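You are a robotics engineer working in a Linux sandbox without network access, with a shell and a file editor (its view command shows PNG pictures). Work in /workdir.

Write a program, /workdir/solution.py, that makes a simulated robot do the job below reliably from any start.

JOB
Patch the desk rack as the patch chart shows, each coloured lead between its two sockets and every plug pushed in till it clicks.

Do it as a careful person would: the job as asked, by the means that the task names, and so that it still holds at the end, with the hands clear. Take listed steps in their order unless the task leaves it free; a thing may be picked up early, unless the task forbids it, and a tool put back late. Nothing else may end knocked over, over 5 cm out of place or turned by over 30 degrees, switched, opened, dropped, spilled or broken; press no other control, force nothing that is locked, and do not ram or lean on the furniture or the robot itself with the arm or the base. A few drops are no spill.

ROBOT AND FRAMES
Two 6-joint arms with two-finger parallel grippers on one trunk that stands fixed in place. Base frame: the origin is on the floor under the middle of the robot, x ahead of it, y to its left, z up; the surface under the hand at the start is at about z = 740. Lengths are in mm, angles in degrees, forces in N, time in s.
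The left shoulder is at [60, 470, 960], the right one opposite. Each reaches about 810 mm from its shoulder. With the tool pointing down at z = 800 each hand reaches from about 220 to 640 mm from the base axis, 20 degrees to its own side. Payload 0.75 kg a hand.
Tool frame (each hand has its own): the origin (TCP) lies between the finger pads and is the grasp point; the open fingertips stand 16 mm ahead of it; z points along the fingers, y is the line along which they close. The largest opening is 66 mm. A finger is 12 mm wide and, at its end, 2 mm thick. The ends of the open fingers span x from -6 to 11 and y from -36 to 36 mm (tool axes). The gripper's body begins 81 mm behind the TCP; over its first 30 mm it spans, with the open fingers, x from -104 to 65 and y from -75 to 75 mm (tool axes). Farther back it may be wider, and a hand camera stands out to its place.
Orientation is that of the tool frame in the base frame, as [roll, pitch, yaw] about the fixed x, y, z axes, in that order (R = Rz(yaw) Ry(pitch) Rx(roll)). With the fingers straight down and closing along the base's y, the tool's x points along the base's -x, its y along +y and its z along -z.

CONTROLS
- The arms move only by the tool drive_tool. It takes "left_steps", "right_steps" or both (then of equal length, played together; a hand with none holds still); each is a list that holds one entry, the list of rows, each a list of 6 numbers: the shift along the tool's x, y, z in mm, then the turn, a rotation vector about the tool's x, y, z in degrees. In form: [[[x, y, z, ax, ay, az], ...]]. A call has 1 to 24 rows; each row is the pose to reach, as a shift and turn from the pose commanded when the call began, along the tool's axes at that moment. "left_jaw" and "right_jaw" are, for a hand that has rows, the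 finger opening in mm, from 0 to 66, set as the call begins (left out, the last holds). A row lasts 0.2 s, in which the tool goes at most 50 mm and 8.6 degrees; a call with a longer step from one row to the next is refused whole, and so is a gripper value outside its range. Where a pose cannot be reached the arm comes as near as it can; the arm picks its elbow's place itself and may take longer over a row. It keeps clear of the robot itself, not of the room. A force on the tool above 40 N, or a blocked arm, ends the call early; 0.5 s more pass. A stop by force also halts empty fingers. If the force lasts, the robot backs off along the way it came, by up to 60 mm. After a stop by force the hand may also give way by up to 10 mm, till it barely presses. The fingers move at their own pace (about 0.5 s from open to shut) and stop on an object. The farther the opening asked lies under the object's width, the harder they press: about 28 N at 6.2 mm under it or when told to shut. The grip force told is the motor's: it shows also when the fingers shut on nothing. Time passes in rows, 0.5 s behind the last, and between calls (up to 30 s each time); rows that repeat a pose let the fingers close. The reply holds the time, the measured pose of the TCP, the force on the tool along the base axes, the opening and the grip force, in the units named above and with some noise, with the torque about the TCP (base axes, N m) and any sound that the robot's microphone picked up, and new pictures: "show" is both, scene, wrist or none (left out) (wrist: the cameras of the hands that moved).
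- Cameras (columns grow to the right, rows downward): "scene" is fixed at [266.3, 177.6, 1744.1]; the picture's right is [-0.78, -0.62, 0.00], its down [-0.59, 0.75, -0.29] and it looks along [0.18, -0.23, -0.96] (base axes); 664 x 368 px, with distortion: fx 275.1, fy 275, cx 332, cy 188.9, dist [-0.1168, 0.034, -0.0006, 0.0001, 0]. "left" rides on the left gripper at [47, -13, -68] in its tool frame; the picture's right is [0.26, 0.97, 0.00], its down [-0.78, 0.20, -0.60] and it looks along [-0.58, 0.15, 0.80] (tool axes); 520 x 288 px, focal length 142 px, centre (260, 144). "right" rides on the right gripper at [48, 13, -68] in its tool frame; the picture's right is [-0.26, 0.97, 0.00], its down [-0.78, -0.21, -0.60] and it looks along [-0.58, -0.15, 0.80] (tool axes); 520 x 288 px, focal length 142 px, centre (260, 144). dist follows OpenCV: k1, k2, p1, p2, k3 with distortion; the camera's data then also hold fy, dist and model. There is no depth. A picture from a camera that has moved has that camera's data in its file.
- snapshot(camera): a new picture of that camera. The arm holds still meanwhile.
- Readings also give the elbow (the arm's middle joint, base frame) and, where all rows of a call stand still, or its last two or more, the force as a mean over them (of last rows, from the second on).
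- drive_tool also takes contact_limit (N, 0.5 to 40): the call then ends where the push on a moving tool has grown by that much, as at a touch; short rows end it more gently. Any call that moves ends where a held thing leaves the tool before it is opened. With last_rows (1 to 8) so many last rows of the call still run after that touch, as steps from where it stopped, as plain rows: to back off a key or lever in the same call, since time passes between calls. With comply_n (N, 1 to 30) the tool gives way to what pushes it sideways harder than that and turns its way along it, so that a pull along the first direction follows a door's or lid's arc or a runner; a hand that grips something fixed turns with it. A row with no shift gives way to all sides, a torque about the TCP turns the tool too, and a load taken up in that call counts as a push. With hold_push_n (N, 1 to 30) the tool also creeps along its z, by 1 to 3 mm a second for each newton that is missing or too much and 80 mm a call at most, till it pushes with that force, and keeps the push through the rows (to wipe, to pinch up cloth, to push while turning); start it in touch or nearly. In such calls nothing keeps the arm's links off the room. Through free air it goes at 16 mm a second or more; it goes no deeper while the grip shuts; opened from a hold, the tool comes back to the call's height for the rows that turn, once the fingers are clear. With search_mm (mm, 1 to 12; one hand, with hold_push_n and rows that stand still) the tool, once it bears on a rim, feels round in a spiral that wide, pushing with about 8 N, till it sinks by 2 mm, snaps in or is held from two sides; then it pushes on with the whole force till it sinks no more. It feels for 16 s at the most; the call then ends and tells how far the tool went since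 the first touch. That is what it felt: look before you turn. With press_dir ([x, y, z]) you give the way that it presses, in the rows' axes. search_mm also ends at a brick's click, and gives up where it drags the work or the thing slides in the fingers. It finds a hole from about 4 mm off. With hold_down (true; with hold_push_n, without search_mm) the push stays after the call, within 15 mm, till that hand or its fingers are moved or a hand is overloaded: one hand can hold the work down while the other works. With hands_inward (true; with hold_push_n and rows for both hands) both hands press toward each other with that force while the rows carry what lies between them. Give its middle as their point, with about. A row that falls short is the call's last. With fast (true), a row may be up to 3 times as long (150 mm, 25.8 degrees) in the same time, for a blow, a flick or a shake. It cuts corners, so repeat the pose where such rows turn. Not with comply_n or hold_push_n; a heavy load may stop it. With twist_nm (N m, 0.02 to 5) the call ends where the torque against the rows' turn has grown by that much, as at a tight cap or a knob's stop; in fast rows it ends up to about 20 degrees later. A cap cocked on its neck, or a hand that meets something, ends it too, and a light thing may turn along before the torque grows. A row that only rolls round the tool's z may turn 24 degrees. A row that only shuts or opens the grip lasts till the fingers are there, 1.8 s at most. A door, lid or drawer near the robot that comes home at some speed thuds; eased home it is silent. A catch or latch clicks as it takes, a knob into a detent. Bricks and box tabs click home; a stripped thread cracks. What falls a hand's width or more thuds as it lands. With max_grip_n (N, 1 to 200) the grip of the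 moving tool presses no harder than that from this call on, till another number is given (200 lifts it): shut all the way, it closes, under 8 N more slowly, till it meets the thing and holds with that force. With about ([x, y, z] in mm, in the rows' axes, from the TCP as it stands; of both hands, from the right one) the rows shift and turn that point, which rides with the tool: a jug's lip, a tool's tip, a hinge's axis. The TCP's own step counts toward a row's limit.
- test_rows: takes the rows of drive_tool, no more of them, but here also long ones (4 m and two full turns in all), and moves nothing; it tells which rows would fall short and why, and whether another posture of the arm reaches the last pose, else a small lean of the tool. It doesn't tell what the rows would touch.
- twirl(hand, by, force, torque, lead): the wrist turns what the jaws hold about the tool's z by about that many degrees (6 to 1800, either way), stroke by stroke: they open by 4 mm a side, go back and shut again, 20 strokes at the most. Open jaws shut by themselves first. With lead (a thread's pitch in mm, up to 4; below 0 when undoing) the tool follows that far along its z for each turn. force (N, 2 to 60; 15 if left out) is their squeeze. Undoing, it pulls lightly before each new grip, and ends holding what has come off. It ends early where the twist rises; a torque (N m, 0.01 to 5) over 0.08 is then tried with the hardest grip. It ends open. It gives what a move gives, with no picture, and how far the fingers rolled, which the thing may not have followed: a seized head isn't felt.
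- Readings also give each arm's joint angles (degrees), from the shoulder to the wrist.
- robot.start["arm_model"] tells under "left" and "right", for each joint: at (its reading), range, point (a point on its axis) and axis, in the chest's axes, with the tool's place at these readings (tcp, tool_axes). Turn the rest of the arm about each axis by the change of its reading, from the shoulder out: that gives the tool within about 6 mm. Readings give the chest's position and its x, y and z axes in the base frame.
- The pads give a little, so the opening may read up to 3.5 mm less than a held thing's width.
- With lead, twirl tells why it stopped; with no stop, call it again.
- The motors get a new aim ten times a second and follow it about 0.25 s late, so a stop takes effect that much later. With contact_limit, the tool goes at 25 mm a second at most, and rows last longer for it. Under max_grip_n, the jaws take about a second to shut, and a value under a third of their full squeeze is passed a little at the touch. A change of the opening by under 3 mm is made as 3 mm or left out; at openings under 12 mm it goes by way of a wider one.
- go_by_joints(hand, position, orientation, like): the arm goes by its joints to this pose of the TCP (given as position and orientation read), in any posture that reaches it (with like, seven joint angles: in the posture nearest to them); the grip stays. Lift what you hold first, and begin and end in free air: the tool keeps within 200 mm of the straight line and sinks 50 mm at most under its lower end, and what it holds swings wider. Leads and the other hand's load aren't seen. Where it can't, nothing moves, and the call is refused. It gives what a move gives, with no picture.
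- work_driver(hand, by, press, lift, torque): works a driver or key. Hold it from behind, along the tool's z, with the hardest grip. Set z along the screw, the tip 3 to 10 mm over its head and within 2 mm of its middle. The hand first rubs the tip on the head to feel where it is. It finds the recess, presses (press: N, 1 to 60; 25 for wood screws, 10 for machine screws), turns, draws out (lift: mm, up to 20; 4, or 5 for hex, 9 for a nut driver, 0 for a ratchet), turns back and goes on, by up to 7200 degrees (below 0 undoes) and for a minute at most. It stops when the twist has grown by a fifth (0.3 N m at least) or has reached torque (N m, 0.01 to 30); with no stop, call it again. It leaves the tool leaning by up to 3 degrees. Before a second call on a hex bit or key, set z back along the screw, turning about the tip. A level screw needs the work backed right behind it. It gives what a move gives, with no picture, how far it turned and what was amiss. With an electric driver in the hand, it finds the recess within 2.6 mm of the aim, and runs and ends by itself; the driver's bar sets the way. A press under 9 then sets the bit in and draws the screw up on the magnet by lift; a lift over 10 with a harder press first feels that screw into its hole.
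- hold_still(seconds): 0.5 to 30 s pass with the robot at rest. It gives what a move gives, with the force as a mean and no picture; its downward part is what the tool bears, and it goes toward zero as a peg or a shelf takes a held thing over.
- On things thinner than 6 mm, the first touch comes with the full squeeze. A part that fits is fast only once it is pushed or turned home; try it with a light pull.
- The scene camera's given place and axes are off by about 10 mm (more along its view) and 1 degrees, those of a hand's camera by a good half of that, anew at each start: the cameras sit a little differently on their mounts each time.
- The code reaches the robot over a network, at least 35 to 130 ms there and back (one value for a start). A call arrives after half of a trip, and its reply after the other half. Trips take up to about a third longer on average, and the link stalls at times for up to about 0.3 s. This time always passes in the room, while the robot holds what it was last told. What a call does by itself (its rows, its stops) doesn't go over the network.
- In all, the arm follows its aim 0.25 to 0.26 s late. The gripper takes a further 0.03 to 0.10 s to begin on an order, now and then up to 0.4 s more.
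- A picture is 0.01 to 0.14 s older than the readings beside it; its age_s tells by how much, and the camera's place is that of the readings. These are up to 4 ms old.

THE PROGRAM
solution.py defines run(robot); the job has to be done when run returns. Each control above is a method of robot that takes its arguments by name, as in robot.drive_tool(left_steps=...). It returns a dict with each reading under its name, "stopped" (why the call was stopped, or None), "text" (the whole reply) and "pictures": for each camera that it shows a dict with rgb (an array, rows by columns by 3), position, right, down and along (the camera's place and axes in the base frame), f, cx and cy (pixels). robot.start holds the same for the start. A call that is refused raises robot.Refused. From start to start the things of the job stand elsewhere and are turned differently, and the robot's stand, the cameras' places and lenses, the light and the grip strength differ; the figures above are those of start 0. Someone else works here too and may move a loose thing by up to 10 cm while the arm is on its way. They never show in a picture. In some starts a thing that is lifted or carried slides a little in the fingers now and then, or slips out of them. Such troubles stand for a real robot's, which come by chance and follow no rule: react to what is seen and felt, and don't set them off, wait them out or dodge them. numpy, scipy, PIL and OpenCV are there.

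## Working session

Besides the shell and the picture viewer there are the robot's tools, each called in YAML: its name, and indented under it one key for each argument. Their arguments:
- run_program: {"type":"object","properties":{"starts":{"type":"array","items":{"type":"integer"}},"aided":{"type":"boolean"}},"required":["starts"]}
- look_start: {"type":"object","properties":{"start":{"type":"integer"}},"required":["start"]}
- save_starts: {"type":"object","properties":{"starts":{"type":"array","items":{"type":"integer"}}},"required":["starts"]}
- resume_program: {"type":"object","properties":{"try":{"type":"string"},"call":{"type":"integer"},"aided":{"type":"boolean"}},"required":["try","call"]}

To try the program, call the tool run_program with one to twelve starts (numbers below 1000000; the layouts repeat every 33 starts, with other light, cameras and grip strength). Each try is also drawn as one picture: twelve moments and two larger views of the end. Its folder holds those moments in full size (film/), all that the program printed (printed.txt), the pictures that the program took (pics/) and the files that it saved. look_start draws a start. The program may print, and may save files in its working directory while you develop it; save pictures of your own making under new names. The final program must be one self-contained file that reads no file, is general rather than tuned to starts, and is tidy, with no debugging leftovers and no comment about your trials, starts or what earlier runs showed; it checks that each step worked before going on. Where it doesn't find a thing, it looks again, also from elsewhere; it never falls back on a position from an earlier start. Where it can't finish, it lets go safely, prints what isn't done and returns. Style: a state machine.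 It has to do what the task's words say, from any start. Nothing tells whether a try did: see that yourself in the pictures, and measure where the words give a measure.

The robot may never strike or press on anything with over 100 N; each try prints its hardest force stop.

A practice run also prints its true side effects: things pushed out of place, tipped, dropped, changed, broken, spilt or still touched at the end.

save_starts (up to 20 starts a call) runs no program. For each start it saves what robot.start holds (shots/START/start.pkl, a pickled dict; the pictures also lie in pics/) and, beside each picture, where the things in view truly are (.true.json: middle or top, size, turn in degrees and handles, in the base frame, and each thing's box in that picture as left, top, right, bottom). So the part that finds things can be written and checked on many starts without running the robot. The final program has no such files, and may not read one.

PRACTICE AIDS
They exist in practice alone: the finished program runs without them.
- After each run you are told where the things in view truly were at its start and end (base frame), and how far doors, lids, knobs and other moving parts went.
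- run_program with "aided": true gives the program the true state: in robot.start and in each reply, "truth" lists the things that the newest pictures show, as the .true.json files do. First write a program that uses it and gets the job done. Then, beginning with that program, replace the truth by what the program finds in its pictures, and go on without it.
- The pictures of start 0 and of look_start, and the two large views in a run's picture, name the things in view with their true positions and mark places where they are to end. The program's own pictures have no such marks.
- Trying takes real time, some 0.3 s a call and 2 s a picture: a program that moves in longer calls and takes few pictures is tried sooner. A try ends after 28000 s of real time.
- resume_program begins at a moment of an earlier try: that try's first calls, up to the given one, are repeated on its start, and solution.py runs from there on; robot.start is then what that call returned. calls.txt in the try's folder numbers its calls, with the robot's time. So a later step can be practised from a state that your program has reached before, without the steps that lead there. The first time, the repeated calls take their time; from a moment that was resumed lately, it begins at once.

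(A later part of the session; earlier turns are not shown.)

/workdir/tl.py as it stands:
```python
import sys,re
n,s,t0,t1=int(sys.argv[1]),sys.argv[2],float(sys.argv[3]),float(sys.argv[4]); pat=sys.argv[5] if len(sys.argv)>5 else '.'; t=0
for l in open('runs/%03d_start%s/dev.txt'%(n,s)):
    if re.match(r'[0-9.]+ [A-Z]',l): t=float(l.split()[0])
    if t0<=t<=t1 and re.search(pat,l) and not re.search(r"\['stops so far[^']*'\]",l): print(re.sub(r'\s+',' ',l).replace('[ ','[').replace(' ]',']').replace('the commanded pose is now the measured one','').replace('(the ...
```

```bash
cd /workdir; python tl.py 023 40 355 425 | cut -c1-220; python tl.py 023 40 1050 1680 'loose|plan|GRASP|free_spot|FAIL|LAY|CARRY' | cut -c1-200 | head -50
```

```text
363.5 GRASP right blue->5 cost 0.01 obs 0.00 behind 42 spot None at [-60.83 -157.84] yaw -5 
 see 58 (29, 0.62) blue like 0.97 82 tip [-60.72 -157.85 6.07] ax [-4.76 -1.39] inhand [32.26 0.92 46.38] [0.34 31.19] w 24.0 
 see 58 (29, 0.62) blue like 0.66 47 tip [-174.62 -147.79 5.07] ax [174.87 -0.7] inhand [-67.47 -0.34 -9.57] [-0.71 -150.91] w 24.0 
 see 59 (13, 0.55) blue like 0.97 69 tip [-60.56 -158. 6.7] ax [-4.88 0.14] inhand [38.68 -0.19 32.59] [-0.11 30.01] w 24.0 
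372.3 LIFT 
 way_up [0 0 0] bite 5.6 
 see 60 (49, 0.49) blue like 0.97 60 tip [-62.15 -159.86 56.52] ax [-4.7 2.53] inhand [38.53 -0.68 31.85] [-0.77 29.48] w 12.5 
375.6 CARRY 
375.6 LAY_DOWN 
 free_spot -153.30835276577403 (array([-30.11, -152.98, 6.8]), 0) 
385.1 WITHDRAW 
388.3 SURVEY 
 loose [61, 62] y(-29,366,1) y(-35,419,2) b(-30,-155,-2) b(-64,-207,-2) w(-70,0,-1) w(-71,-52,-1) g(-23,-293,-10) g(-31,-345,-10) 
 plan [] 35.8 b-153>5 b-205>9 g-336~-365 g-284>11 w1>6 w-51>10 y365>3 y417>4 g-336>7 
394.1 APPROACH right blue->5 cost 0.01 obs 0.00 behind 42 spot None at [-30.14 -155.12] yaw -2 
 see 63 (50, 0.41) blue like 0.96 81 tip [-30.71 -155.71 6.09] ax [-2.93 -0.72] inhand [12.02 -0.38 79.55] [0.37 30.63] w 66.0 
 see 63 (50, 0.41) blue like 0.74 48 tip [-145.18 -148.89 3.32] ax [176.43 0.02] inhand [-88.74 -2.08 24.77] [-1.01 -150.07] w 66.0 
409.3 GRASP right blue->5 cost 0.01 obs 0.00 behind 42 spot None at [-30.71 -155.71] yaw -3 
 see 64 (36, 0.49) blue like 0.97 82 tip [-30.69 -155.8 6.05] ax [-2.86 -1.16] inhand [30.2 1.11 47.05] [0.03 31.56] w 24.0 
 see 64 (36, 0.49) blue like 0.67 47 tip [-144.67 -149.26 3.74] ax [176.51 -2.09] inhand [-69.44 0.21 -8.71] [-0.65 -151.69] w 24.0 
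 see 65 (26, 0.57) blue like 0.97 72 tip [-30.54 -155.78 6.45] ax [-2.88 -1.04] inhand [38.58 0.31 33.08] [0.06 31.09] w 24.0 
419.2 LIFT 
 way_up [0 0 0] bite 5.9 
 see 66 (46, 0.37) blue like 0.97 61 tip [-32.28 -157.28 55.19] ax [-2.93 0.13] inhand [38.61 -0.15 33.01] [0.35 31.39] w 12.5 
422.5 CARRY 
422.5 LAY_DOWN 
 free_spot -152.8970711326461 (array([-30.15, -152.45, 6.8]), 0) 
1053.0 GRASP right blue->9 cost 0.03 obs 0.00 behind 42 spot None at [-62.4 -211.78] yaw -6 
1066.6 CARRY 
 loose [155, 156] y(-35,419,3) y(-29,364,-1) b(-9,-132,1) w(-72,-50,-2) w(-70,-0,-1) g(-32,-345,-10) g(-23,-292,-8) 
 plan [] 34.9 b-133>5 g-336~-365 g-284>11 w1>6 w-48>10 g-336>7 y365>3 y417>4 
1114.6 GRASP right blue->5 cost 0.01 obs 0.00 behind 42 spot None at [-10.22 -132.81] yaw 1 
1126.4 CARRY 
1126.4 LAY_DOWN 
 free_spot -133.45510133344067 (array([-31.02, -136.4 , 6.8]), -3) 
 loose [161, 162] y(-35,418,1) y(-28,365,-0) b(-18,-125,4) w(-69,0,-2) w(-72,-49,-1) g(-32,-344,-9) g(-23,-292,-9) 
 plan [] 34.4 b-128>5 g-336~-365 g-284>11 w2>6 w-48>10 y365>3 y417>4 g-336>7 
1158.8 GRASP right blue->5 cost 0.01 obs 0.00 behind 42 spot None at [-19.49 -125.44] yaw 3 
1172.0 CARRY 
1172.0 LAY_DOWN 
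 free_spot -128.7639683197727 (array([-30.37, -129.82, 6.8]), -1) 
 loose [167, 168] y(-35,419,2) y(-29,366,1) b(-21,-121,5) w(-71,-52,-1) w(-70,-0,-1) g(-32,-344,-9) g(-24,-295,-11) 
 plan [] 34.1 b-126>5 g-336~-365 g-284>11 w1>6 w-51>10 y365>3 y417>4 g-336>7 
1204.7 GRASP right blue->5 cost 0.01 obs 0.00 behind 42 spot None at [-21.23 -121.84] yaw 5 
1216.5 CARRY 
1216.5 LAY_DOWN 
 free_spot -126.48687132682537 (array([-30.05, -126.62, 6.8]), 0) 
 loose [173, 174] y(-29,365,1) y(-35,419,2) b(-20,-117,6) w(-71,-49,-2) w(-70,-0,-1) g(-23,-293,-9) g(-32,-344,-9) 
 plan [] 13.5 g-335~-365 g-284>11 w1>6 w-48>10 g-335>7 y365>3 y417>4 
1245.8 GRASP right green->7 cost 0.07 obs 0.00 behind 42 spot -365 at [-31.61 -344.41] yaw -10 
1258.7 LAY_DOWN 
 free_spot -365.4 (array([-32.08, -371.37, 8.08]), -6) 
 loose [179, 180] y(-28,366,1) y(-35,418,1) b(-20,-116,7) w(-71,-51,-0) w(-70,-1,-2) g(-31,-371,-6) g(-22,-288,1) 
 plan [] 11.9 w1>6 w-51>10 y365>3 y417>4 g-290>11 g-365>7 
1287.9 GRASP left white->6 cost 0.01 obs 0.00 behind 42 spot None at [-70.74 0.52] yaw -2 
1299.6 CARRY 
 loose [192, 193] y(-34,419,1) y(-29,365,1) b(-20,-117,6) g(-30,-370,-6) g(-23,-288,2) w(-35,-91,-19) 
 plan [] 11.5 w-74>10 g-290>11 g-365>7 y365>3 y417>4 
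1363.5 GRASP right white->10 cost 0.00 obs 0.00 behind 42 spot None at [-34.97 -92.15] yaw -18 
1376.8 CARRY 
 loose [202, 203] y(-35,420,3) y(-29,365,1) b(-20,-116,7) g(-30,-371,-6) g(-22,-289,0) 
 plan [] 11.0 g-290>11 g-364>7 y365>3 y417>4 
1420.1 GRASP right green->11 cost 0.10 obs 0.00 behind 42 spot None at [-22.52 -288.17] yaw 2 
1434.0 CARRY 
 loose [212, 213] y(-35,419,2) y(-29,365,0) b(-21,-116,7) g(-21,-381,-9) 
 plan [] 9.2 g-373>7 y365>3 y417>4 
1476.0 GRASP right green->7 cost 0.20 obs 0.00 behind 42 spot None at [-20.66 -380.11] yaw -9 
1488.7 CARRY 
 loose [225, 226] y(-29,366,1) y(-34,419,3) b(-10,-111,7) 
 plan [gw=2] 5.6 y365>3 y417>4 
1545.8 GRASP left yellow->3 cost 0.70 obs 0.00 behind 42 spot None at [-29.47 365.89] yaw 1 
1560.1 CARRY 
 loose [235, 236] y(-75,390,50) b(-11,-110,8) 
 plan [gw=2] 5.1 y347>4 
1599.9 GRASP left yellow->4 cost 0.21 obs 0.17 behind 42 spot None at [-75.29 389.18] yaw 50 
1613.5 CARRY 
```

```bash
cd /workdir; cat src/i_arm.py; sed -n 1,400p src/k_plan.py
```

```text
# ---------------------------------------------------------------- one arm

FRICTION = np.array([0.2, 0.95, 0.4, 0.45, 0.25, 0.45])     # half the band in which a joint sticks, degrees
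SAG = np.array([0.0, 0.5, 0.1, 0.0, 0.1, 0.0])              # how far a joint hangs beyond its command, degrees
STIFFNESS = np.array([2.5, 6.0, 6.0, 1.5, 2.5, 0.5])        # N m a degree


class Interrupted(Exception):
    """A move ended before its last row, or there is no way to make it."""


class OutOfReach(Interrupted):
    """The arm fell short of a row."""


class Arm:
    """Moves in the desk frame. The joints stick and sag, so each command leads its aim by a learnt amount."""

    def __init__(self, robot, hand):
        self.robot, self.hand = robot, hand
        self.kinematics = Kinematics(robot.start, hand)
        self.side = self.kinematics.side
        self.take(robot.start)
        droop = self.q[[1, 2, 4]].sum() - 180.0
        self.command = self.q - np.array([self.q[0] - self.q[5], 0.7 * droop, 0.15 * droop, self.q[3], 0.15 * droop, 0])
        self.bias, self.band = -SAG, FRICTION
        self.mount = self.errors = None
        self.clicked = self.popped = self.sees_rack = False

    def take(self, reply):
        self.reply = reply
        self.reading = Pose(reply[self.hand + "_position"], Rotation.from_euler(
            "xyz", reply[self.hand + "_orientation"], degrees=True).as_matrix())
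        self.q = self.kinematics.follow(self.reading, np.array(reply[self.hand + "_joint angles"])[JOINTS])
        self.width = reply[self.hand + "_gripper_width"]
        self.force = np.array(reply[self.hand + "_ft_force"])
        self.pictures = dict(reply.get("pictures") or {})

    @property
    def tool(self):
        return self.errors.tool(self.q)

    def posture(self, pose):
        """The strain of the best posture for a pose of the tool, and roughly its readings."""
        ideal = self.errors.base(self.errors.state).inv() @ pose
        best = np.inf, None
        for bent in (1, -1):
            q = self.kinematics.solve(ideal, bent)
            if q is None:
                break
            q -= self.errors.state[Errors.OFFSET]
            best = min(best, (self.kinematics.strain(q), q), key=lambda entry: entry[0])
        return best

    def joints_for(self, pose, q):
        """Readings close to given ones at which the tool truly is at a pose."""
        for _ in range(3):
            q = self.kinematics.follow(self.kinematics.pose(q) @ self.errors.tool(q).inv() @ pose, q)
        return q

    def call(self, control, command, arguments):
        """Use a control that ends at a joint command, unless it is stopped."""
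        try:
            self.take(control(**arguments))
        except self.robot.Refused as refusal:
            raise Interrupted(str(refusal))
        self.command = command
        heard = " ".join(line for line in self.reply["text"].splitlines() if "heard" in line)
        self.clicked |= "snap" in heard or "click" in heard
        self.popped |= "pop" in heard
        if self.reply["stopped"] or "out of reach" in self.reply["text"]:
            self.command, self.bias = self.q, -SAG
            raise Interrupted(self.reply["stopped"]) if self.reply["stopped"] else OutOfReach("out of reach")

    def play(self, commands, jaw=None, show=False):
        """Send joint commands as rows, split where a step is too long for one."""
        path = [self.command]
        for q in commands:
            step = self.kinematics.pose(q).minus(self.kinematics.pose(path[-1]))
            parts = int(max(np.linalg.norm(step[:3]) / 44, np.linalg.norm(step[3:]) / 7.6)) + 1
            path += list(np.linspace(path[-1], q, parts + 1)[1:])
        for first in range(1, len(path), 24):
            part = path[first:first + 24]
            origin = self.kinematics.pose(self.command).inv()
            rows = [(origin @ self.kinematics.pose(q)).minus(Pose(0 * Z)).tolist() for q in part]
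            arguments = {self.hand + "_steps": [rows]}
            if jaw is not None:
                arguments[self.hand + "_jaw"] = float(jaw)
            if show and first + 24 >= len(path):
                arguments["show"] = "wrist"
            self.call(self.robot.drive_tool, part[-1], arguments)

    def hop(self, q):
        """Go by the joints alone, which gets past a straight wrist."""
        pose = self.kinematics.pose(q)
        self.call(self.robot.go_by_joints, q, dict(
            hand=self.hand, position=pose.p.tolist(), like=np.insert(q, 2, 0.0).tolist(),
            orientation=Rotation.from_matrix(pose.R).as_euler("xyz", degrees=True).tolist()))

    def relax(self, jaw=None, rows=3, show=False):
        """Stay put with the motors slack."""
        self.play([self.q + self.bias] * rows, jaw, show)

    def glide(self, path, jaw=None, show=False, learn=True):
        """Go along a joint path with the friction made up for, ease into its end, and leave the motors slack."""
        start, end = self.q, path[-1]
        before = path[-2] if len(path) > 1 else start
        if np.abs(end - before).max() > 1.0:
            path = path[:-1] + [end + share * (before - end) for share in (0.35, 0.1, 0.0)]
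        at, way, commands = start, np.zeros(6), []
        for q in path:
            moving = np.abs(q - at) > 0.025
            way, at = np.where(moving, np.sign(q - at), way), np.where(moving, q, at)
            commands.append(q + self.bias + way * self.band)
        self.play(commands + [commands[-1]] * 2 + [end + self.bias], jaw, show)
        if learn:
            short = self.kinematics.least_step(end, self.reading.p, self.kinematics.pose(end).minus(self.reading),
                                               np.array([1, 1, 1, 3, 3, 3]))
            stuck = (np.abs(self.q - start) < 0.03) & (np.abs(end - start) > 0.04)
            short = (np.clip(short, -0.5, 0.5) + 0.06 * way * stuck) * np.abs(way)
            self.bias = self.bias + 0.45 * short
            self.band = np.clip(self.band + 0.25 * short * way, 0.3 * FRICTION, 2.0 * FRICTION)

    def route(self, start, end, pace=35.0):
        """A joint path on which the TCP goes straight while the wrist's joints turn evenly."""
        a, b = self.kinematics.pose(start).p, self.kinematics.pose(end).p
        count = int(max(np.linalg.norm(b - a) / pace, np.abs(end - start).max() / 7)) + 1
        return [self.kinematics.place(a + (b - a) * t, start + (end - start) * t)
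                for t in np.arange(1, count + 1) / count]

    def lines(self, q, poses, pace):
        """A joint path from q on which the tool goes in straight lines through some poses."""
        path = [q]
        for pose in poses:
            origin = self.errors.tool(path[-1])
            step = pose.minus(origin)
            count = int(max(np.linalg.norm(step[:3]), 3 * np.linalg.norm(step[3:])) / pace) + 1
            for t in np.arange(1, count + 1) / count:
                path.append(self.joints_for(origin.moved(t * step), path[-1]))
        return path[1:]

    def go(self, pose, *onward, work=None, jaw=None, show=False, pace=35.0):
        """Go through free air to a pose and straight on, in the posture that suits the pose of the work to come."""
        q = self.posture(work or pose)[1]
        if q is None:
            raise Interrupted("out of reach")
        q = self.lines(self.joints_for(work or pose, q), [pose], 15.0)[-1]
        rest = [q] * len(onward) + self.lines(q, onward, 9.0)
        try:
            self.glide(self.route(self.q, q, pace) + rest, jaw, show)
        except OutOfReach:
            if abs(self.q[4]) > 12:
                raise
            self.hop(q + self.bias)
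            self.glide([q] + rest, jaw, show)

    def slide(self, *poses, rise=0.0, pace=10.0, jaw=None, show=False, learn=True):
        """Go in straight lines through some poses, and then rise with the wrist's joints as they are."""
        path = self.lines(self.q, poses, pace)
        if rise > 0:
            path += self.route(path[-1], self.kinematics.place(self.kinematics.pose(path[-1]).p + rise * Z, path[-1]), pace)
        self.glide(path, jaw, show, learn)

    def settle(self, pose, point, weight, within, tries=4):
        """Nudge the joints till a point of the tool is where the pose has it, each axis counted by its weight."""
        for left in range(tries, -1, -1):
            step = np.r_[pose(point) - self.tool(point), pose.minus(self.tool)[3:]]
            off = np.linalg.norm(step[:3] * weight)
            if off < within or not left:
                return off
            self.glide([self.q + self.kinematics.least_step(self.q, self.reading(point), step, np.r_[weight, 1, 1, 1])])

    def press(self, pose, point, force):
        """Hold a pose while pushing toward the rack through a point of the tool, making up for the joints' give."""
        q = self.joints_for(pose, self.q)
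        way = np.sign(self.joints_for(pose.shifted(3 * X), q) - q)
        torque = force * np.degrees(self.kinematics.jacobian(q, self.kinematics.pose(q)(point))[0]) / 1000
        self.play([q + self.bias + way * self.band + torque / STIFFNESS] * 3)

    def picture(self):
        """The hand camera's picture of this moment."""
        if self.hand not in self.pictures:
            self.play([self.command], show=True)
        return Picture(self.pictures.pop(self.hand))

    def calibrate_mount(self):
        """Find where the camera truly sits from a picture of the open fingers. Returns whether that worked."""
        picture = self.picture()
        self.mount, share = fit_mount(picture, self.reading.inv() @ picture.pose, self.width)
        return share > 0.75

    def look(self):
        """Take a picture, and learn from the rack in it where the hand truly is."""
        picture = self.picture()
        picture.block_fingers(self.mount)
        self.errors.arrive(self.q)
        expected = self.errors.expect(self.q, self.mount)
        seen, after, value, share = track_rack(picture, *expected[:2])
        self.sees_rack = value > 12 and share > 0.2
        if self.sees_rack:
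            self.errors.learn(expected, seen, after)
        picture.camera = self.tool @ self.mount
        return picture


# ---------------------------------------------------------------- the order of work

def find_loose(pictures, colour, count, phantoms):
    """The likeliest plugs of a colour in some pictures; one that points away or has led nowhere is less likely."""
    found = []
    for picture in pictures:
        for likeness, plug in find_plugs(picture, colour):
            doubt = 0.08 * max(-plug.R[0, 0], 0) + 0.2 * sum(same_place(plug, other) for other in phantoms)
            found.append((likeness - doubt, level(plug)))
    plugs = []
    for likeness, plug in sorted(found, key=lambda entry: -entry[0]):
        if likeness > 0.4 and not any(overlap(plug, other) for other in plugs):
            plugs.append(plug)
    return plugs[:count]


def overlap(plug, other):
    middle = other.inv()(plug(-52 * X)) + 52 * X
    return abs(middle[0]) < 32 and abs(middle[1]) < 10


def same_place(plug, other):
    return np.linalg.norm(plug.p - other.p) < 15 and plug.R[:, 0] @ other.R[:, 0] > 0.9


def lying_at(y, x=-50.0, yaw=0.0):
    """A plug on the desk with its tip at x and the middle of its barrel at y."""
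    return Pose([x, y + 55 * heading(yaw)[1], PLUG_HEIGHT], rot(yaw * Z))


def springing(ends, k, y):
    """The heading to which its cable turns plug k if that lies at y: a lead is a springy hairpin."""
    for j, mate in enumerate(ends):
        if j != k and mate.colour == ends[k].colour:
            opening = y - mate.y - copysign(HAIRPIN, ends[k].y - mate.y)
            return min(max(opening * (0.2 if mate.socket is None else 0.42), -58), 58)
    return 0.0


def free_spot(arm, pictures, colour, plug, held, y, yaw, filled):
    """The tool's pose for laying a held plug on a clear part of the desk, about at y and with that heading, or None."""
    own = colour, plug(-np.arange(0, 160, 5)[:, None] * X)
    best = HOPELESS, None
    for x, aside, turn in product((-30, -48, -70, -95), (0, -10, 10, -25, 25), (0, -15, 15, -45, 45, -80, 80)):
        spot = lying_at(y + aside, x - abs(yaw) / 3, yaw + turn)
        cost = abs(x + 30) / 60 + abs(aside) / 20 + abs(turn) / 30
        if cost < best[0]:
            cost += 25 * clutter(pictures, spot(patch(np.arange(-80, 1, 8), 18, -1.5)), LEAD_COLOURS, own)
            cost += sum(4 * np.exp(-((y + aside - SOCKETS[s, 1]) / 27) ** 2) for s in filled)
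        for roll in (0, -10, 10, -20, 20) if cost < best[0] else ():
            tool = off_desk(spot @ Pose(0 * Z, rot(roll * X)) @ held.inv())
            best = min(best, (cost + arm.posture(tool)[0] + crowding(tool, filled) + (roll / 25) ** 2, tool),
                       key=lambda entry: entry[0])
    return best[1]


def best_grip(arms, pictures, colour, plug, socket, spot, filled, snags):
    """The best grip on a plug that is to go into a socket or, if a spot is given, to be parked there."""
    best = np.inf, None
    for grip in sorted((grip for arm in arms for grip in plug_grips(arm, pictures, colour, plug, filled, snags)),
                       key=lambda grip: grip.cost):
        if grip.cost >= best[0]:
            break
        if spot is not None:
            onward = min(0.5 * grip.arm.posture(lying_at(spot) @ grip.pose)[0], 2 * AWKWARD)
        elif grip.handy:
            onward = min(best_roll(grip.arm, as_held(grip.pose.inv()), socket, filled)[0], UNFIT)
        else:
            onward = UNFIT
        best = min(best, (grip.cost + onward, grip), key=lambda entry: entry[0])
    return best[1] if best[0] < HOPELESS else None


# Moves (each a plug, its socket and its parking spot), their cost, how the plugs lie after them, and the leads they patch.
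Way = namedtuple("Way", "moves cost ends leads")


class Planner:
    """Finds the order in which no plug comes to lie under another and no lead is hooked round another.

    It goes lead by lead and reckons along the rack alone. A plug that lies in front of a socket that is
    needed goes first, into a socket of its own or to a parking spot."""

    SLIPPING, TWIST, PARKING, TANGLE, HOOK = 0.5, 0.8, 1.2, 3.0, 20.0

    def __init__(self, arms, chart):
        self.arms, self.chart = arms, chart
        self.span = {colour: np.ptp([SOCKETS[s, 1] for s in chart if chart[s] == colour]) for colour in chart.values()}
        self.parked = defaultdict(list)     # where each lead's plugs were laid down
        self.wanted = []                    # the sockets that are still to be filled
        self.lead = None                    # the one that is being worked on

    @lru_cache(None)
    def taking(self, y, yaw):
        """Each arm's cost of taking a plug that is going to lie so, less what the choice of grip then saves."""
        plug = lying_at(y, -45 - abs(yaw) / 2, yaw)
        return [least_costs(grips_at(arm, plug, 49.0, 0.0, {}), 1.5) for arm in self.arms]

    @lru_cache(None)
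    def pushing(self, socket, neighbours):
        return tuple(min(best_roll(arm, as_held(grip_pose(behind, 30).inv()), socket, neighbours)[0] + GRIP_PLACES[behind]
                         for behind in (49.0, 66.0)) for arm in self.arms)

    def open_sockets(self, ends, colour):
        return [s for s in self.wanted if self.chart[s] == colour and all(end.socket != s for end in ends)]

    @staticmethod
    def covering(end, ends, lanes=()):
        """The cost of taking a loose plug, for the plugs that are over it or close beside it, or will be in some lanes."""
        cost = 0.0
        for y in [other.y for other in ends if other.socket is not None] + list(lanes):
            cost += 25 * exp(-(max(abs(end.y - y) - 0.2 * end.half, 0) / 24) ** 2)
        for other in ends:
            if other.socket is None and other is not end:
                cost += 3 * exp(-(max(abs(end.y - other.y) - 0.5 * (end.half + other.half), 0) / 18) ** 2)
        return cost

    def best(self, ways, count, lanes=(), colour=None):
        """The ways that promise most, no two with a like outcome, if a lead of this colour is going to fill these lanes."""
        def outlook(way):
            return way.cost + sum(self.covering(end, way.ends, () if end.colour == colour else lanes)
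                                  for end in way.ends if end.socket is None)

        outcomes = {}
        for way in sorted(ways, key=outlook):
            outcomes.setdefault(frozenset((end.colour, round(end.y / 45 + 0.2)) for end in way.ends), way)
        return list(outcomes.values())[:count]

    def lying(self, ends, k, y):
        """Plug k as it would lie loose at y."""
        yaw = springing(ends, k, y)
        return ends[k]._replace(y=y, half=27 * abs(heading(yaw)[1]), taking=self.taking(round(y / 20) * 20, round(yaw / 11) * 11))

    def crossing(self, ends, k, after):
        """The cost of carrying plug k to where it is afterwards, for the leads that it crosses or is hooked into."""
        end, there = ends[k], after[k]
        crossed = Counter(ends[j].colour for j in passed(ends, k, there.y))
        lead = [mate for mate in after if mate.colour == end.colour]
        may_slip = all(mate.socket is not None for mate in lead)
        cost = crossed[end.colour] * (self.TANGLE if self.span[end.colour] > CABLE_LENGTH / 2 else self.TWIST)
        for colour in end.marks:
            before = winding(ends, end.colour, colour)
            now = winding(after, end.colour, colour) if crossed else before
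            cost += 2 * self.HOOK * (max(now, CROSSED) - max(before, CROSSED))
            if before > CROSSED:
                cost += (now > CROSSED) * (abs(there.y - end.y) / 25 + 6 * (there.socket is not None))
                cost += self.HOOK * crossed[end.colour]
            if crossed[colour] and now >= before:
                loose = sum(other.socket is None for other in ends if other.colour == colour)
                cost += loose * (self.TANGLE if there.socket is None else self.TWIST)
                if any(colour in mate.under for mate in lead):
                    # Only a lead that ends up tighter than the one above it draws itself out from under that.
                    tighter = self.span[end.colour] > max(self.span[colour], CABLE_LENGTH / 2)
                    twisted = any(colour in other.under for other in ends if other.colour == colour)
                    slips = may_slip and tighter and crossed[colour] == 1 and not loose
                    cost += self.SLIPPING + 0.6 * self.HOOK * twisted if slips else self.HOOK
                    may_slip = False
        return cost

    def shift(self, ends, k, y, socket=None):
        """What it costs to carry plug k to y, apart from the arm's strain, and how the plugs lie then."""
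        end = ends[k]
        after = moved(ends, k, self.lying(ends, k, y) if socket is None else end._replace(y=y, socket=socket), True)
        cost = self.covering(end, ends) + self.crossing(ends, k, after)
        for j, mate in enumerate(ends):
            if j != k and mate.colour == end.colour:
                far = abs(y - mate.y)
                if mate.socket is None and far > 30:
                    kept = min(max(far, 60), 178) if socket is not None else min(far, 270)
                    trails = y + copysign(kept, mate.y - y)
                    drawn = max(far - kept, 0) / 60
                    cost += drawn ** 2 + min(drawn, 0.5) * self.covering(mate, ends)
                    cost += self.HOOK * bool(passed(after, j, trails))
                    cost += (j in passed(ends, k, y)) * (socket is not None) * far / 100
                    if abs(kept - far) > 5 or kept > (100 if socket is None else 75):
                        after = moved(after, j, self.lying(after, j, trails), False)
                elif mate.socket is not None and socket is None:
                    cost += (max(far - 125, 0) / 12) ** 2 + (max(55 - far, 0) / 10) ** 2
        return cost, after

    def parkings(self, way, k, spots):
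        """A way goes on with plug k being parked at one of some spots; its partner goes ahead where that is in the way."""
        end = way.ends[k]
        used = self.parked[end.colour]
        socket = next(s for s in self.chart if self.chart[s] == end.colour and all(e.socket != s for e in way.ends))
        for y in spots:
            cost, ends, steps = way.cost, way.ends, [(k, socket, y)]
            side = copysign(1, y - end.y)
            for j, other in enumerate(ends):
                if j != k and other.colour == end.colour and other.socket is None:
                    if 0 < side * (other.y - end.y) < side * (y - end.y) + 36:
                        steps.insert(0, (j, socket, y + HAIRPIN * side))
            if abs(steps[0][2]) < SEAMS[0] + 70:
                for j, _, spot in steps:
                    extra, after = self.shift(ends, j, spot)
                    cost += self.PARKING + abs(spot - ends[j].y) / 300 + extra
                    cost += max(len(used) - 2, 0) ** 2 / 2 + sum(2.5 * exp(-((spot - old) / 25) ** 2) for old in used)
                    cost += min(a.somehow + 0.5 * b.somehow for a, b in zip(ends[j].taking, after[j].taking))
                    cost += sum(4 * exp(-((other.y - spot) / 42) ** 2) + 20 * exp(-((other.y - spot) / 20) ** 2)
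                                for other in after if other.socket is None and other.colour != end.colour)
                    ends = after
                yield Way(way.moves + steps, cost, ends, way.leads)

    def clearings(self, way, lanes, plugs, colour, may_seat):
        """A way goes on with some of these plugs being taken out of the lanes that a lead needs."""
        ways = [way]
        for j in plugs:
            for way in list(ways):
                other = way.ends[j]
                if other.socket is None and min(abs(other.y - lane) for lane in lanes) - other.half < 44:
                    spots = [lane + step for lane in lanes for step in (-122, -55, 55, 122)]
                    ways += self.parkings(way, j, [y for y in spots if 14 < abs(y - other.y) < 270
                                                   and min(abs(y - lane) for lane in lanes) > 50])
                    for socket in self.open_sockets(way.ends, other.colour) if may_seat else ():
                        ways += self.seatings(way, j, socket)
            ways = self.best(ways, 5, lanes, colour)
        return ways

    def seatings(self, way, k, socket):
        """A way goes on with plug k being put into a socket; if no arm can do that well, it is moved a little first."""
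        lane, end = float(SOCKETS[socket, 1]), way.ends[k]
        pushing = self.pushing(socket, tuple(sorted(
            other.socket for other in way.ends if other.socket is not None and abs(other.socket - socket) == 1)))

        def strain(plug):
            return min(a.handily + b for a, b in zip(plug.taking, pushing))

        ways = self.clearings(way, [lane], [j for j in range(len(way.ends)) if j != k], None, False)
        if strain(end) > min(pushing) + AWKWARD:
            ways += self.parkings(way, k, [end.y + step for step in range(-135, 136, 45)])
        for moves, cost, ends, leads in ways:
            extra, after = self.shift(ends, k, lane, socket)
            yield Way(moves + [(k, socket, None)], cost + extra + min(strain(ends[k]), UNFIT + AWKWARD), after, leads)

    def completions(self, way, colour):
        """A way goes on with the plugs of one lead being put into their sockets."""
        lanes = [float(SOCKETS[s, 1]) for s in self.open_sockets(way.ends, colour)]
        own = [k for k, end in enumerate(way.ends) if end.colour == colour and end.socket is None]
        if not lanes or not own:
            return [way]
        way = way._replace(cost=way.cost + 0.6 * (not way.leads and colour != self.lead), leads=way.leads + [colour])
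        ways = self.clearings(way, lanes, [j for j in range(len(way.ends)) if j not in own], colour, True)
        for _ in range(min(len(own), len(lanes))):
            ways = self.best([longer for way in ways for k in own if way.ends[k].socket is None
                              for socket in self.open_sockets(way.ends, colour) for longer in self.seatings(way, k, socket)], 8)
        return ways

    def unwindings(self, way, pair):
        """A way goes on with a plug of two wound leads being carried back across the other lead, room being made first."""
        plugs = sorted((k for k, end in enumerate(way.ends) if end.colour in pair), key=lambda k: way.ends[k].y)
        before = winding(way.ends, *pair)
        roomy, longer = [way], []
        for k in plugs:
            if way.ends[k].socket is None:
                roomy += [wider for narrow in roomy if len(narrow.moves) < len(way.moves) + 2
                          for wider in self.parkings(narrow, k, [way.ends[k].y + step for step in (-60, 60)])]
        plugs = plugs if before > CROSSED else plugs[1:3]
        for wide, (k, j) in product(roomy, [*zip(plugs, plugs[1:]), *zip(plugs[1:], plugs)]):
            end, other = wide.ends[k], wide.ends[j]
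            if end.socket is None and end.colour != other.colour:
                longer += self.parkings(wide, k, [other.y + copysign(gap, other.y - end.y) for gap in (36, 55)])
        return [way for way in longer if winding(way.ends, *pair) < before]

    def whole(self, way):
        """The best way on till all leads are patched."""
        colours = sorted({self.chart[s] for s in self.wanted})
        plans = {frozenset(): [way]}
        for _ in colours:
            longer = defaultdict(list)
            for (done, ways), colour in product(plans.items(), colours):
                for way in ways if colour not in done else ():
                    longer[done | {colour}] += self.completions(way, colour)
            plans = {done: self.best(ways, 4) for done, ways in longer.items()}
        return plans[frozenset(colours)][0]

    def first_step(self, ends, wanted):
        """The plug to be moved first, its socket and, if it is only to be parked, its spot; None if nothing can be done."""
        self.wanted = wanted
        openings = [Way([], 0.0, ends, [])]
        for pair in combinations(sorted({end.colour for end in ends}), 2):
            ways = openings[:1]
            while ways and winding(ways[0].ends, *pair) > APART and sum(
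                    end.colour in pair and end.socket is None for end in ends) > 2:
                ways = self.best([longer for way in ways for longer in self.unwindings(way, pair)], 3)
                openings += ways[:2]
        self.plan = min(map(self.whole, openings), key=lambda way: way.cost)
        if not self.plan.moves:
            return None
        self.lead = self.plan.leads[0]
        return self.plan.moves[0]
```

```bash
cd /workdir; cat src/g_kinematics.py | sed -n 1,110p; cat fe2.py | head -50; cat lg.py | head -40
```

```text
# ---------------------------------------------------------------- the arms' kinematics

JOINTS = [0, 1, 3, 4, 5, 6]
HOPELESS = 100.0        # the cost of what can't be done
GRIPPER_REAR = np.array([(-104, -25, -96), (-104, 25, -96), (-20, -75, -96), (-20, 75, -96)])
FLANGE = np.array([[0.0, 0, 1], [0, 1, 0], [-1, 0, 0]])


def tool_axes(yaw=0.0, lean=30.0, roll=0.0):
    """Fingers down and leaning forward along the heading, the camera on top, rolled about the heading."""
    return rot(yaw * Z) @ rot(roll * X) @ rot(-lean * Y) @ np.diag([1.0, -1, -1])


class Kinematics:
    """A shoulder that turns and nods, an elbow and a three-axis wrist; the right arm mirrors the left."""

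    def __init__(self, start, hand):
        model = start["arm_model"][hand]
        chest = Pose(start["chest position"], np.array(start["chest axes"]).T)
        shoulder, elbow, wrist, tcp = chest([model["point"][1], model["point"][3], model["point"][5], model["tcp"]])
        self.side = 1.0 if hand == "left" else -1.0
        self.mirror = np.diag([1.0, self.side, 1.0])
        self.shoulder = shoulder
        self.upper, self.fore, self.palm = np.linalg.norm([elbow - shoulder, wrist - elbow, tcp - wrist], axis=1)
        self.crook = np.degrees(np.arccos((elbow - shoulder)[2] / self.upper)) - model["at"][1]
        self.low, self.high = np.array(model["range"])[JOINTS].T

    def chain(self, q):
        """The tool's pose, and each joint's axis and a point on it."""
        turn = rot(-q[0] * Z)
        elbow = self.upper * turn @ rot((q[1] + self.crook) * Y) @ Z
        fore = turn @ rot((q[1] + q[2] - 90) * Y)
        wrist = elbow + self.fore * fore[:, 0]
        twist = fore @ rot(-q[3] * X)
        palm = twist @ rot(q[4] * Y)
        tool = self.mirror @ palm @ rot(-q[5] * X) @ FLANGE @ self.mirror
        axes = self.side * np.array([-Z, turn[:, 1], turn[:, 1], -fore[:, 0], twist[:, 1], -palm[:, 0]]) @ self.mirror
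        points = np.array([0 * Z, 0 * Z, elbow, wrist, wrist, wrist]) @ self.mirror + self.shoulder
        return Pose(points[-1] + self.palm * tool[:, 2], tool), axes, points

    def pose(self, q):
        return self.chain(q)[0]

    def jacobian(self, q, point=None):
        """Shift (mm) of a point on the tool and turn (degrees) for each degree of each joint."""
        pose, axes, points = self.chain(q)
        lever = (pose.p if point is None else point) - points
        return np.vstack([np.radians(np.cross(axes, lever)).T, axes.T])

    def solve(self, pose, bent=1):
        """Joint angles for a pose with the wrist bent to the given side, or None if it is out of reach."""
        wrist = self.mirror @ (pose.p - self.palm * pose.R[:, 2] - self.shoulder)
        span = np.linalg.norm(wrist)
        if span >= self.upper + self.fore:
            return None
        at_shoulder = np.degrees(np.arccos((self.upper ** 2 + span ** 2 - self.fore ** 2) / (2 * self.upper * span)))
        bend = np.degrees(np.arccos((span ** 2 - self.upper ** 2 - self.fore ** 2) / (2 * self.upper * self.fore)))
        q = np.array([np.degrees(np.arctan2(-wrist[1], wrist[0])),
                      np.degrees(np.arccos(wrist[2] / span)) - at_shoulder - self.crook, bend + self.crook, 0, 0, 0])
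        fore = rot(-q[0] * Z) @ rot((q[1] + q[2] - 90) * Y)
        rest = fore.T @ self.mirror @ pose.R @ self.mirror @ FLANGE.T
        q[3] = -np.degrees(np.arctan2(bent * rest[1, 0], -bent * rest[2, 0]))
        q[4] = bent * np.degrees(np.arccos(np.clip(rest[0, 0], -1, 1)))
        last = (rot(-q[3] * X) @ rot(q[4] * Y)).T @ rest
        q[5] = -np.degrees(np.arctan2(last[2, 1], last[1, 1]))
        return q

    def strain(self, q):
        """How ill a posture suits fine work: a stretched elbow, a straight or twisted wrist, a joint near its stop,
        a hand against the trunk."""
        bend, twist = q[2] - self.crook, q[3] + q[5]
        x, _, z = (self.pose(q)(GRIPPER_REAR) - self.shoulder).T
        beyond = max(17 - bend, *(self.low + 8 - q), *(q - self.high + 8), -290 - twist, twist + 20,
                     *np.minimum(144 - x, -95 - z))
        if beyond > 0:
            return HOPELESS + beyond
        return (max(40 - bend, 0) / 16) ** 2 + (max(22 - abs(q[4]), 0) / 14) ** 2 + (q[3] / 130) ** 4

    def least_step(self, q, point, step, weight):
        """The smallest change of the joints that about gives a weighted step of the tool at a point."""
        jacobian = self.jacobian(q, point) * weight[:, None]
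        return np.linalg.solve(jacobian.T @ jacobian + np.eye(6), jacobian.T @ (step * weight))

    def follow(self, pose, q):
        """Joint angles near q for a pose; close to the straight wrist, it gives up a little orientation."""
        start, q = np.array(q, float), np.array(q, float)
        weight = np.array([1, 1, 1, 2, 2, 2.0])
        for _ in range(12):
            jacobian = self.jacobian(q) * weight[:, None]
            error = pose.minus(self.pose(q)) * weight
            step = np.linalg.solve(jacobian.T @ jacobian + 2e-3 * np.eye(6), jacobian.T @ error + 2e-3 * (start - q))
            q = np.clip(q + step * min(1.0, 20.0 / (np.abs(step).max() + 1e-9)), self.low + 3, self.high - 3)
            if np.abs(step).max() < 0.005:
                break
        return q

    def place(self, point, q):
        """Joint angles that bring the TCP to a point with the wrist's angles as in q."""
        q = np.array(q, float)
        for _ in range(12):
            jacobian = self.jacobian(q)[:3, :3]
            step = np.linalg.solve(jacobian.T @ jacobian + 0.05 * np.eye(3), jacobian.T @ (point - self.pose(q).p))
            q[:3] += step * min(1.0, 15.0 / (np.abs(step).max() + 1e-9))
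            q[2] = max(q[2], self.crook + 8)
            if np.abs(step).max() < 0.005:
                break
        return q

"""offline plans: fe2.py starts [v] ; uses study pictures of run 17 where there are some"""
from sv import *
import os
st=pickle.load(open('shots/0/start.pkl','rb')); ORG=pickle.load(open('tmp/ORG.pkl','rb'))
A=[Arm(FakeRobot(st),h) for h in HANDS]
chart={1: "red", 2: "red", 3: "yellow", 4: "yellow", 5: "blue", 9: "blue", 6: "white", 10: "white",7: "green", 11: "green"}
def wind(ends): return ' '.join('%s%s=%d'%(a[0],b[0],winding(ends,a,b)) for a,b in combinations(sorted({e.colour for e in ends}),2) if winding(ends,a,b)>1)
def first(s):
    fs=sorted(glob.glob('runs/0*_start%d/log.pkl'%s))[::-1]
    for f in fs:
        L=pickle.load(open(f,'rb'))
        if any(e['kind']=='loose' for e in L): return L
for s in eval('['+sys.argv[1]+']'):
    L=first(s); K=looks(L); loose,views=loose_of(L); o=K[views[0]]['origin']
    for a in A: a.errors=Errors(a.kinematics,o,15)
    PL=Planner(A,chart); D=[pic_of(K[n]) for n in views]
    seen=[End(c,float(p(-55*X)[1]),float(27*abs(p.R[1,0])),[least_costs(plug_grips(a,D,c,p,{},[])) for a in A],None,None) for c,p in loose]
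    ends=followed(separate_leads(sorted(LEAD_COLOURS)),seen)
    P=[pic_of(e) for e in L if e['kind']=='look' and e['state'] in ('study','study_leads') and e['rep'][e['h']+'_gripper_width']>60]
    if P:
        plugs=defaultdict(list)
        for k,(c,_) in enumerate(loose): plugs[c].append(k)
        for pair in combinations([c for c in plugs if len(plugs[c])==2],2):
            leads=[Lead(c,*(loose[k][1] for k in plugs[c])) for c in pair]
            loops=[(a(-200*X)+b(-200*X))/2 for _,a,b in leads]
            if np.linalg.norm(loops[0]-loops[1])<250:
                P.sort(key=lambda p:abs(p.camera(70*Z)[1]-np.mean(loops,0)[1]))
                for c,other,marks in zip(pair,pair[::-1],read_marks(P+D,leads)):
                    for k,m in zip(plugs[c],marks): ends[k].marks[other]=m
    ends=ends[:len(loose)]
    print(s,'o%.0f,%.0f'%tuple(o[:2]),'[%s]'%wind(ends),end=' '); T=[]
    for it in range(26):
        W=[s for s in chart if all(e.socket!=s for e in ends)]
        if not W: break
        t=time.time(); r=PL.first_step(ends,W); T.append(time.time()-t)
        if r is None: break
        k,so,spot=r; e=ends[k]
        if len(sys.argv)>2: print('\n   [%s] %.1f'%(wind(ends),PL.plan.cost),' '.join('%s%d%s'%(ends[k].colour[0],k,'>%d'%so if sp is None else '~%.0f'%sp) for k,so,sp in PL.plan.moves),end=' || ')
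        c,ends=PL.shift(ends,k,float(SOCKETS[so,1]) if spot is None else spot,so if spot is None else None)
        if spot is not None: PL.parked[e.colour].append(spot)
        print('%s%.0f%s%s'%(e.colour[0],e.y,'>%d'%so if spot is None else '~%.0f'%spot,'(%.0f)'%c if c>2.5 else ''),end=' ',flush=True)
    print('[%s] | %.0fs max %.0f'%(wind(ends),sum(T),max(T)))
from rp import *
def load(run):
    L=pickle.load(open(glob.glob(f'runs/{run}*/log.pkl')[0] if '_' in run else run,'rb')) if not run.endswith('pkl') else pickle.load(open(run,'rb'))
    return L
def loadrun(n,s): return pickle.load(open(f'runs/{n:03d}_start{s}/log.pkl','rb'))
def looks(L): return {e['n']:e for e in L if e['kind']=='look'}
def pic_of(e,hide=False):
    p=Picture(e['pics']); p.block_fingers(Pose(*e['mount'])); p.camera=Pose(*e['camera']); p.n=e['n']
    if hide:
        for s in e['seated']: mask_plug(p,in_socket(s,HOME_DEPTH),True)
    return p
def label(im,t): cv2.putText(im,str(t),(4,14),0,.5,(0,0,0),3);cv2.putText(im,str(t),(4,14),0,.5,(255,255,255),1); return im
def show(L,ns,cols=3,s=1.0,crop=None,marks=True):
    K=looks(L); ims=[]
    for n in ns:
        e=K[n]; p=pic_of(e); im=bgr(p,s)
        F=[f for f in L if f['kind']=='plug' and f['n']==n]
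        if F and marks: dots(im,plug_pixels(p,Pose(*F[0]['plug']),*PLUG_EDGES[:3]),s,r=.7)
        if crop: im=im[int(crop[1]*s):int(crop[3]*s),int(crop[0]*s):int(crop[2]*s)].copy()
        ims.append(label(im,f"{n} {e['state']} {e['rep']['time']}"))
    mont(ims,cols)
if __name__=='__main__':
    a=sys.argv; show(loadrun(int(a[1]),int(a[2])),eval('['+a[3]+']'),int(a[4]),float(a[5]),eval(a[6]) if len(a)>6 else None)
```

```bash
cd /workdir; ls runs/023_start56 runs/023_start40; python tl.py 023 56 0 1500 'loose|plan|GRASP|free_spot|FAIL|LAY|CARRY|INTERR|!' | cut -c1-220 | tail -70
```

```text
runs/023_start40:
calls.txt
dev.txt
film
film.png
log.pkl
pics
printed.txt
solution.py

runs/023_start56:
calls.txt
dev.txt
film
film.png
log.pkl
pics
printed.txt
solution.py
 plan [bg=2 bw=2 gw=2] 10.3 y339~432 y287~366 r193>1 r140>2 y287>3 y339>4 
544.5 GRASP left yellow->3 cost 0.57 obs 0.01 behind 42 spot 432 at [-57.08 339.33] yaw 1 
561.1 LAY_DOWN 
 free_spot 432.4 (array([-36.33, 450.29, 6.8]), 19) 
 loose [102, 103] r(-73,188,-6) r(-79,137,-5) y(-36,448,18) y(-56,281,-17) 
 plan [bg=2 bw=2 gw=2] 8.0 y297~366 r193>1 r142>2 y297>3 y431>4 
585.6 GRASP left yellow->3 cost 2.02 obs 1.16 behind 42 spot 366 at [-56.6 278.8] yaw -17 
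600.4 LAY_DOWN 
 free_spot 366.45 (array([-30.95, 363.71, 6.8]), -3) 
 loose [108, 109] r(-73,188,-7) r(-79,136,-7) y(-30,365,-1) y(-36,444,10) 
 plan [bg=2 bw=2 gw=2] 6.1 r194>1 r143>2 y366>3 y435>4 
623.7 GRASP left red->1 cost 0.08 obs 0.06 behind 42 spot None at [-73.53 186.77] yaw -7 
637.1 CARRY 
 ! 655.7 ['heard: snap'] 
 loose [118, 119] r(-87,118,-50) y(-30,364,-2) y(-36,443,10) 
 plan [bg=2 bw=2 gw=2] 6.5 r160>2 y366>3 y434>4 
 loose [121, 122] r(-87,117,-50) y(-36,444,10) y(-30,364,-2) 
 plan [bg=2 bw=2 gw=2] 6.5 r160>2 y366>3 y434>4 
 loose [124, 125] r(-155,211,122) y(-36,444,10) y(-30,364,-2) 
 plan [bg=2 bw=2 gw=2] 16.9 r164~209 r164>2 y366>3 y435>4 
 loose [127, 128] r(-88,118,-50) y(-30,364,-1) y(-36,443,9) 
 plan [bg=2 bw=2 gw=2] 6.5 r160>2 y366>3 y434>4 
 loose [130, 131, 132, 133, 134, 135, 136, 137] r(-31,374,8) y(-36,444,9) y(-30,366,-0) 
 plan [bg=2 bw=2 gw=2 ry=2] 37.7 y435>4 y366>3 r366>2 
786.3 GRASP left yellow->4 cost 1.44 obs 0.56 behind 42 spot None at [-36.1 443.24] yaw 9 
802.1 CARRY 
 ! 828.0 ['heard: snap'] 
 loose [146, 147] r(-83,121,-51) y(-47,342,45) 
 plan [bg=2 bw=2 gw=2 ry=2] 38.0 y303~189 r164>2 y303>3 
 loose [150, 151] r(-80,118,-47) y(-89,295,47) 
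 plan [bg=2 bw=2 gw=2 ry=2] 8.8 y255~189 r158>2 y255>3 
879.7 GRASP left yellow->3 cost 0.02 obs 0.00 behind 42 spot 189 at [-92.1 290.91] yaw 45 
894.0 LAY_DOWN 
 free_spot 189.45 (array([-35.52, 205.13, 6.8]), 17) 
 loose [156, 157] r(-60,70,-58) y(-31,212,18) 
 plan [bg=2 bw=2 gw=2 ry=2] 22.3 y195>3 r117>2 
917.5 GRASP left yellow->3 cost 2.34 obs 2.33 behind 42 spot None at [-35.11 210.13] yaw 20 
930.2 CARRY 
 ! 954.3 ['heard: snap'] 
 loose [166, 167] r(-62,74,-60) 
 plan [bg=2 bw=2 gw=2 ry=2] 19.5 r122>2 
 ! 989.4 ['heard: pop'] 
 FAIL it isn't in its socket 
 loose [181, 182] r(-123,60,-70) y(-21,156,6) 
 plan [bg=2 bw=2 gw=2 ry=2] 25.9 r112>2 y151>3 
 FAIL the fingers shut to 8.4 mm on its cable 
 loose [185, 186] r(-113,64,-63) y(-21,140,-6) 
 plan [bg=2 bw=2 gw=2 ry=2] 26.2 r113>2 y146>3 
 ! 1092.2 ['stopped in row 13 (left hand): the force on the tool passed its limit at 40 N ; '] 
 INTERRUPTED stopped in row 13 (left hand): the force on the tool passed its limit at 40 N ;  
 FAIL drag ended early: stopped in row 13 (left hand): the force on the tool passed its limit at 40 N ;  
 loose [189, 190] r(-129,68,-69) y(-26,154,9) 
 plan [bg=2 bw=2 gw=2 ry=2] 22.3 r119>2 y146>3 
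 loose [193, 194] r(-174,69,-79) y(-62,175,18) 
 plan [bg=2 bw=2 gw=2 ry=2] 17.4 r123>2 y158>3 
 loose [197, 198] r(-190,122,-78) y(-140,298,66) 
 plan [bg=2 bw=2 gw=2 ry=2] 25.2 y247~189 r176>2 y247>3 
1183.8 GRASP left yellow->3 cost 0.86 obs 0.46 behind 57 spot 189 at [-140.28 294.76] yaw 64 
1196.7 LAY_DOWN 
 free_spot 189.45 (array([-35.52, 205.13, 6.8]), 17) 
 loose [203, 204] r(-201,116,-81) y(-44,219,37) 
 plan [bg=2 bw=2 gw=2 ry=2] 4.4 r170>2 y186>3 
 loose [207, 208] r(-226,141,-85) y(-49,221,40) 
 plan [bg=2 bw=2 gw=2] 4.1 r196>2 y186>3 
 loose [211, 212] r(-239,167,-92) y(-49,221,40) 
 plan [bg=2 bw=2 gw=2] 2.6 y186>3 
1294.3 GRASP left yellow->3 cost 0.09 obs 0.08 behind 42 spot None at [-51.11 219.72] yaw 40 
1308.2 CARRY 
 ! 1327.5 ['heard: snap'] 
 FAIL it isn't home 
```

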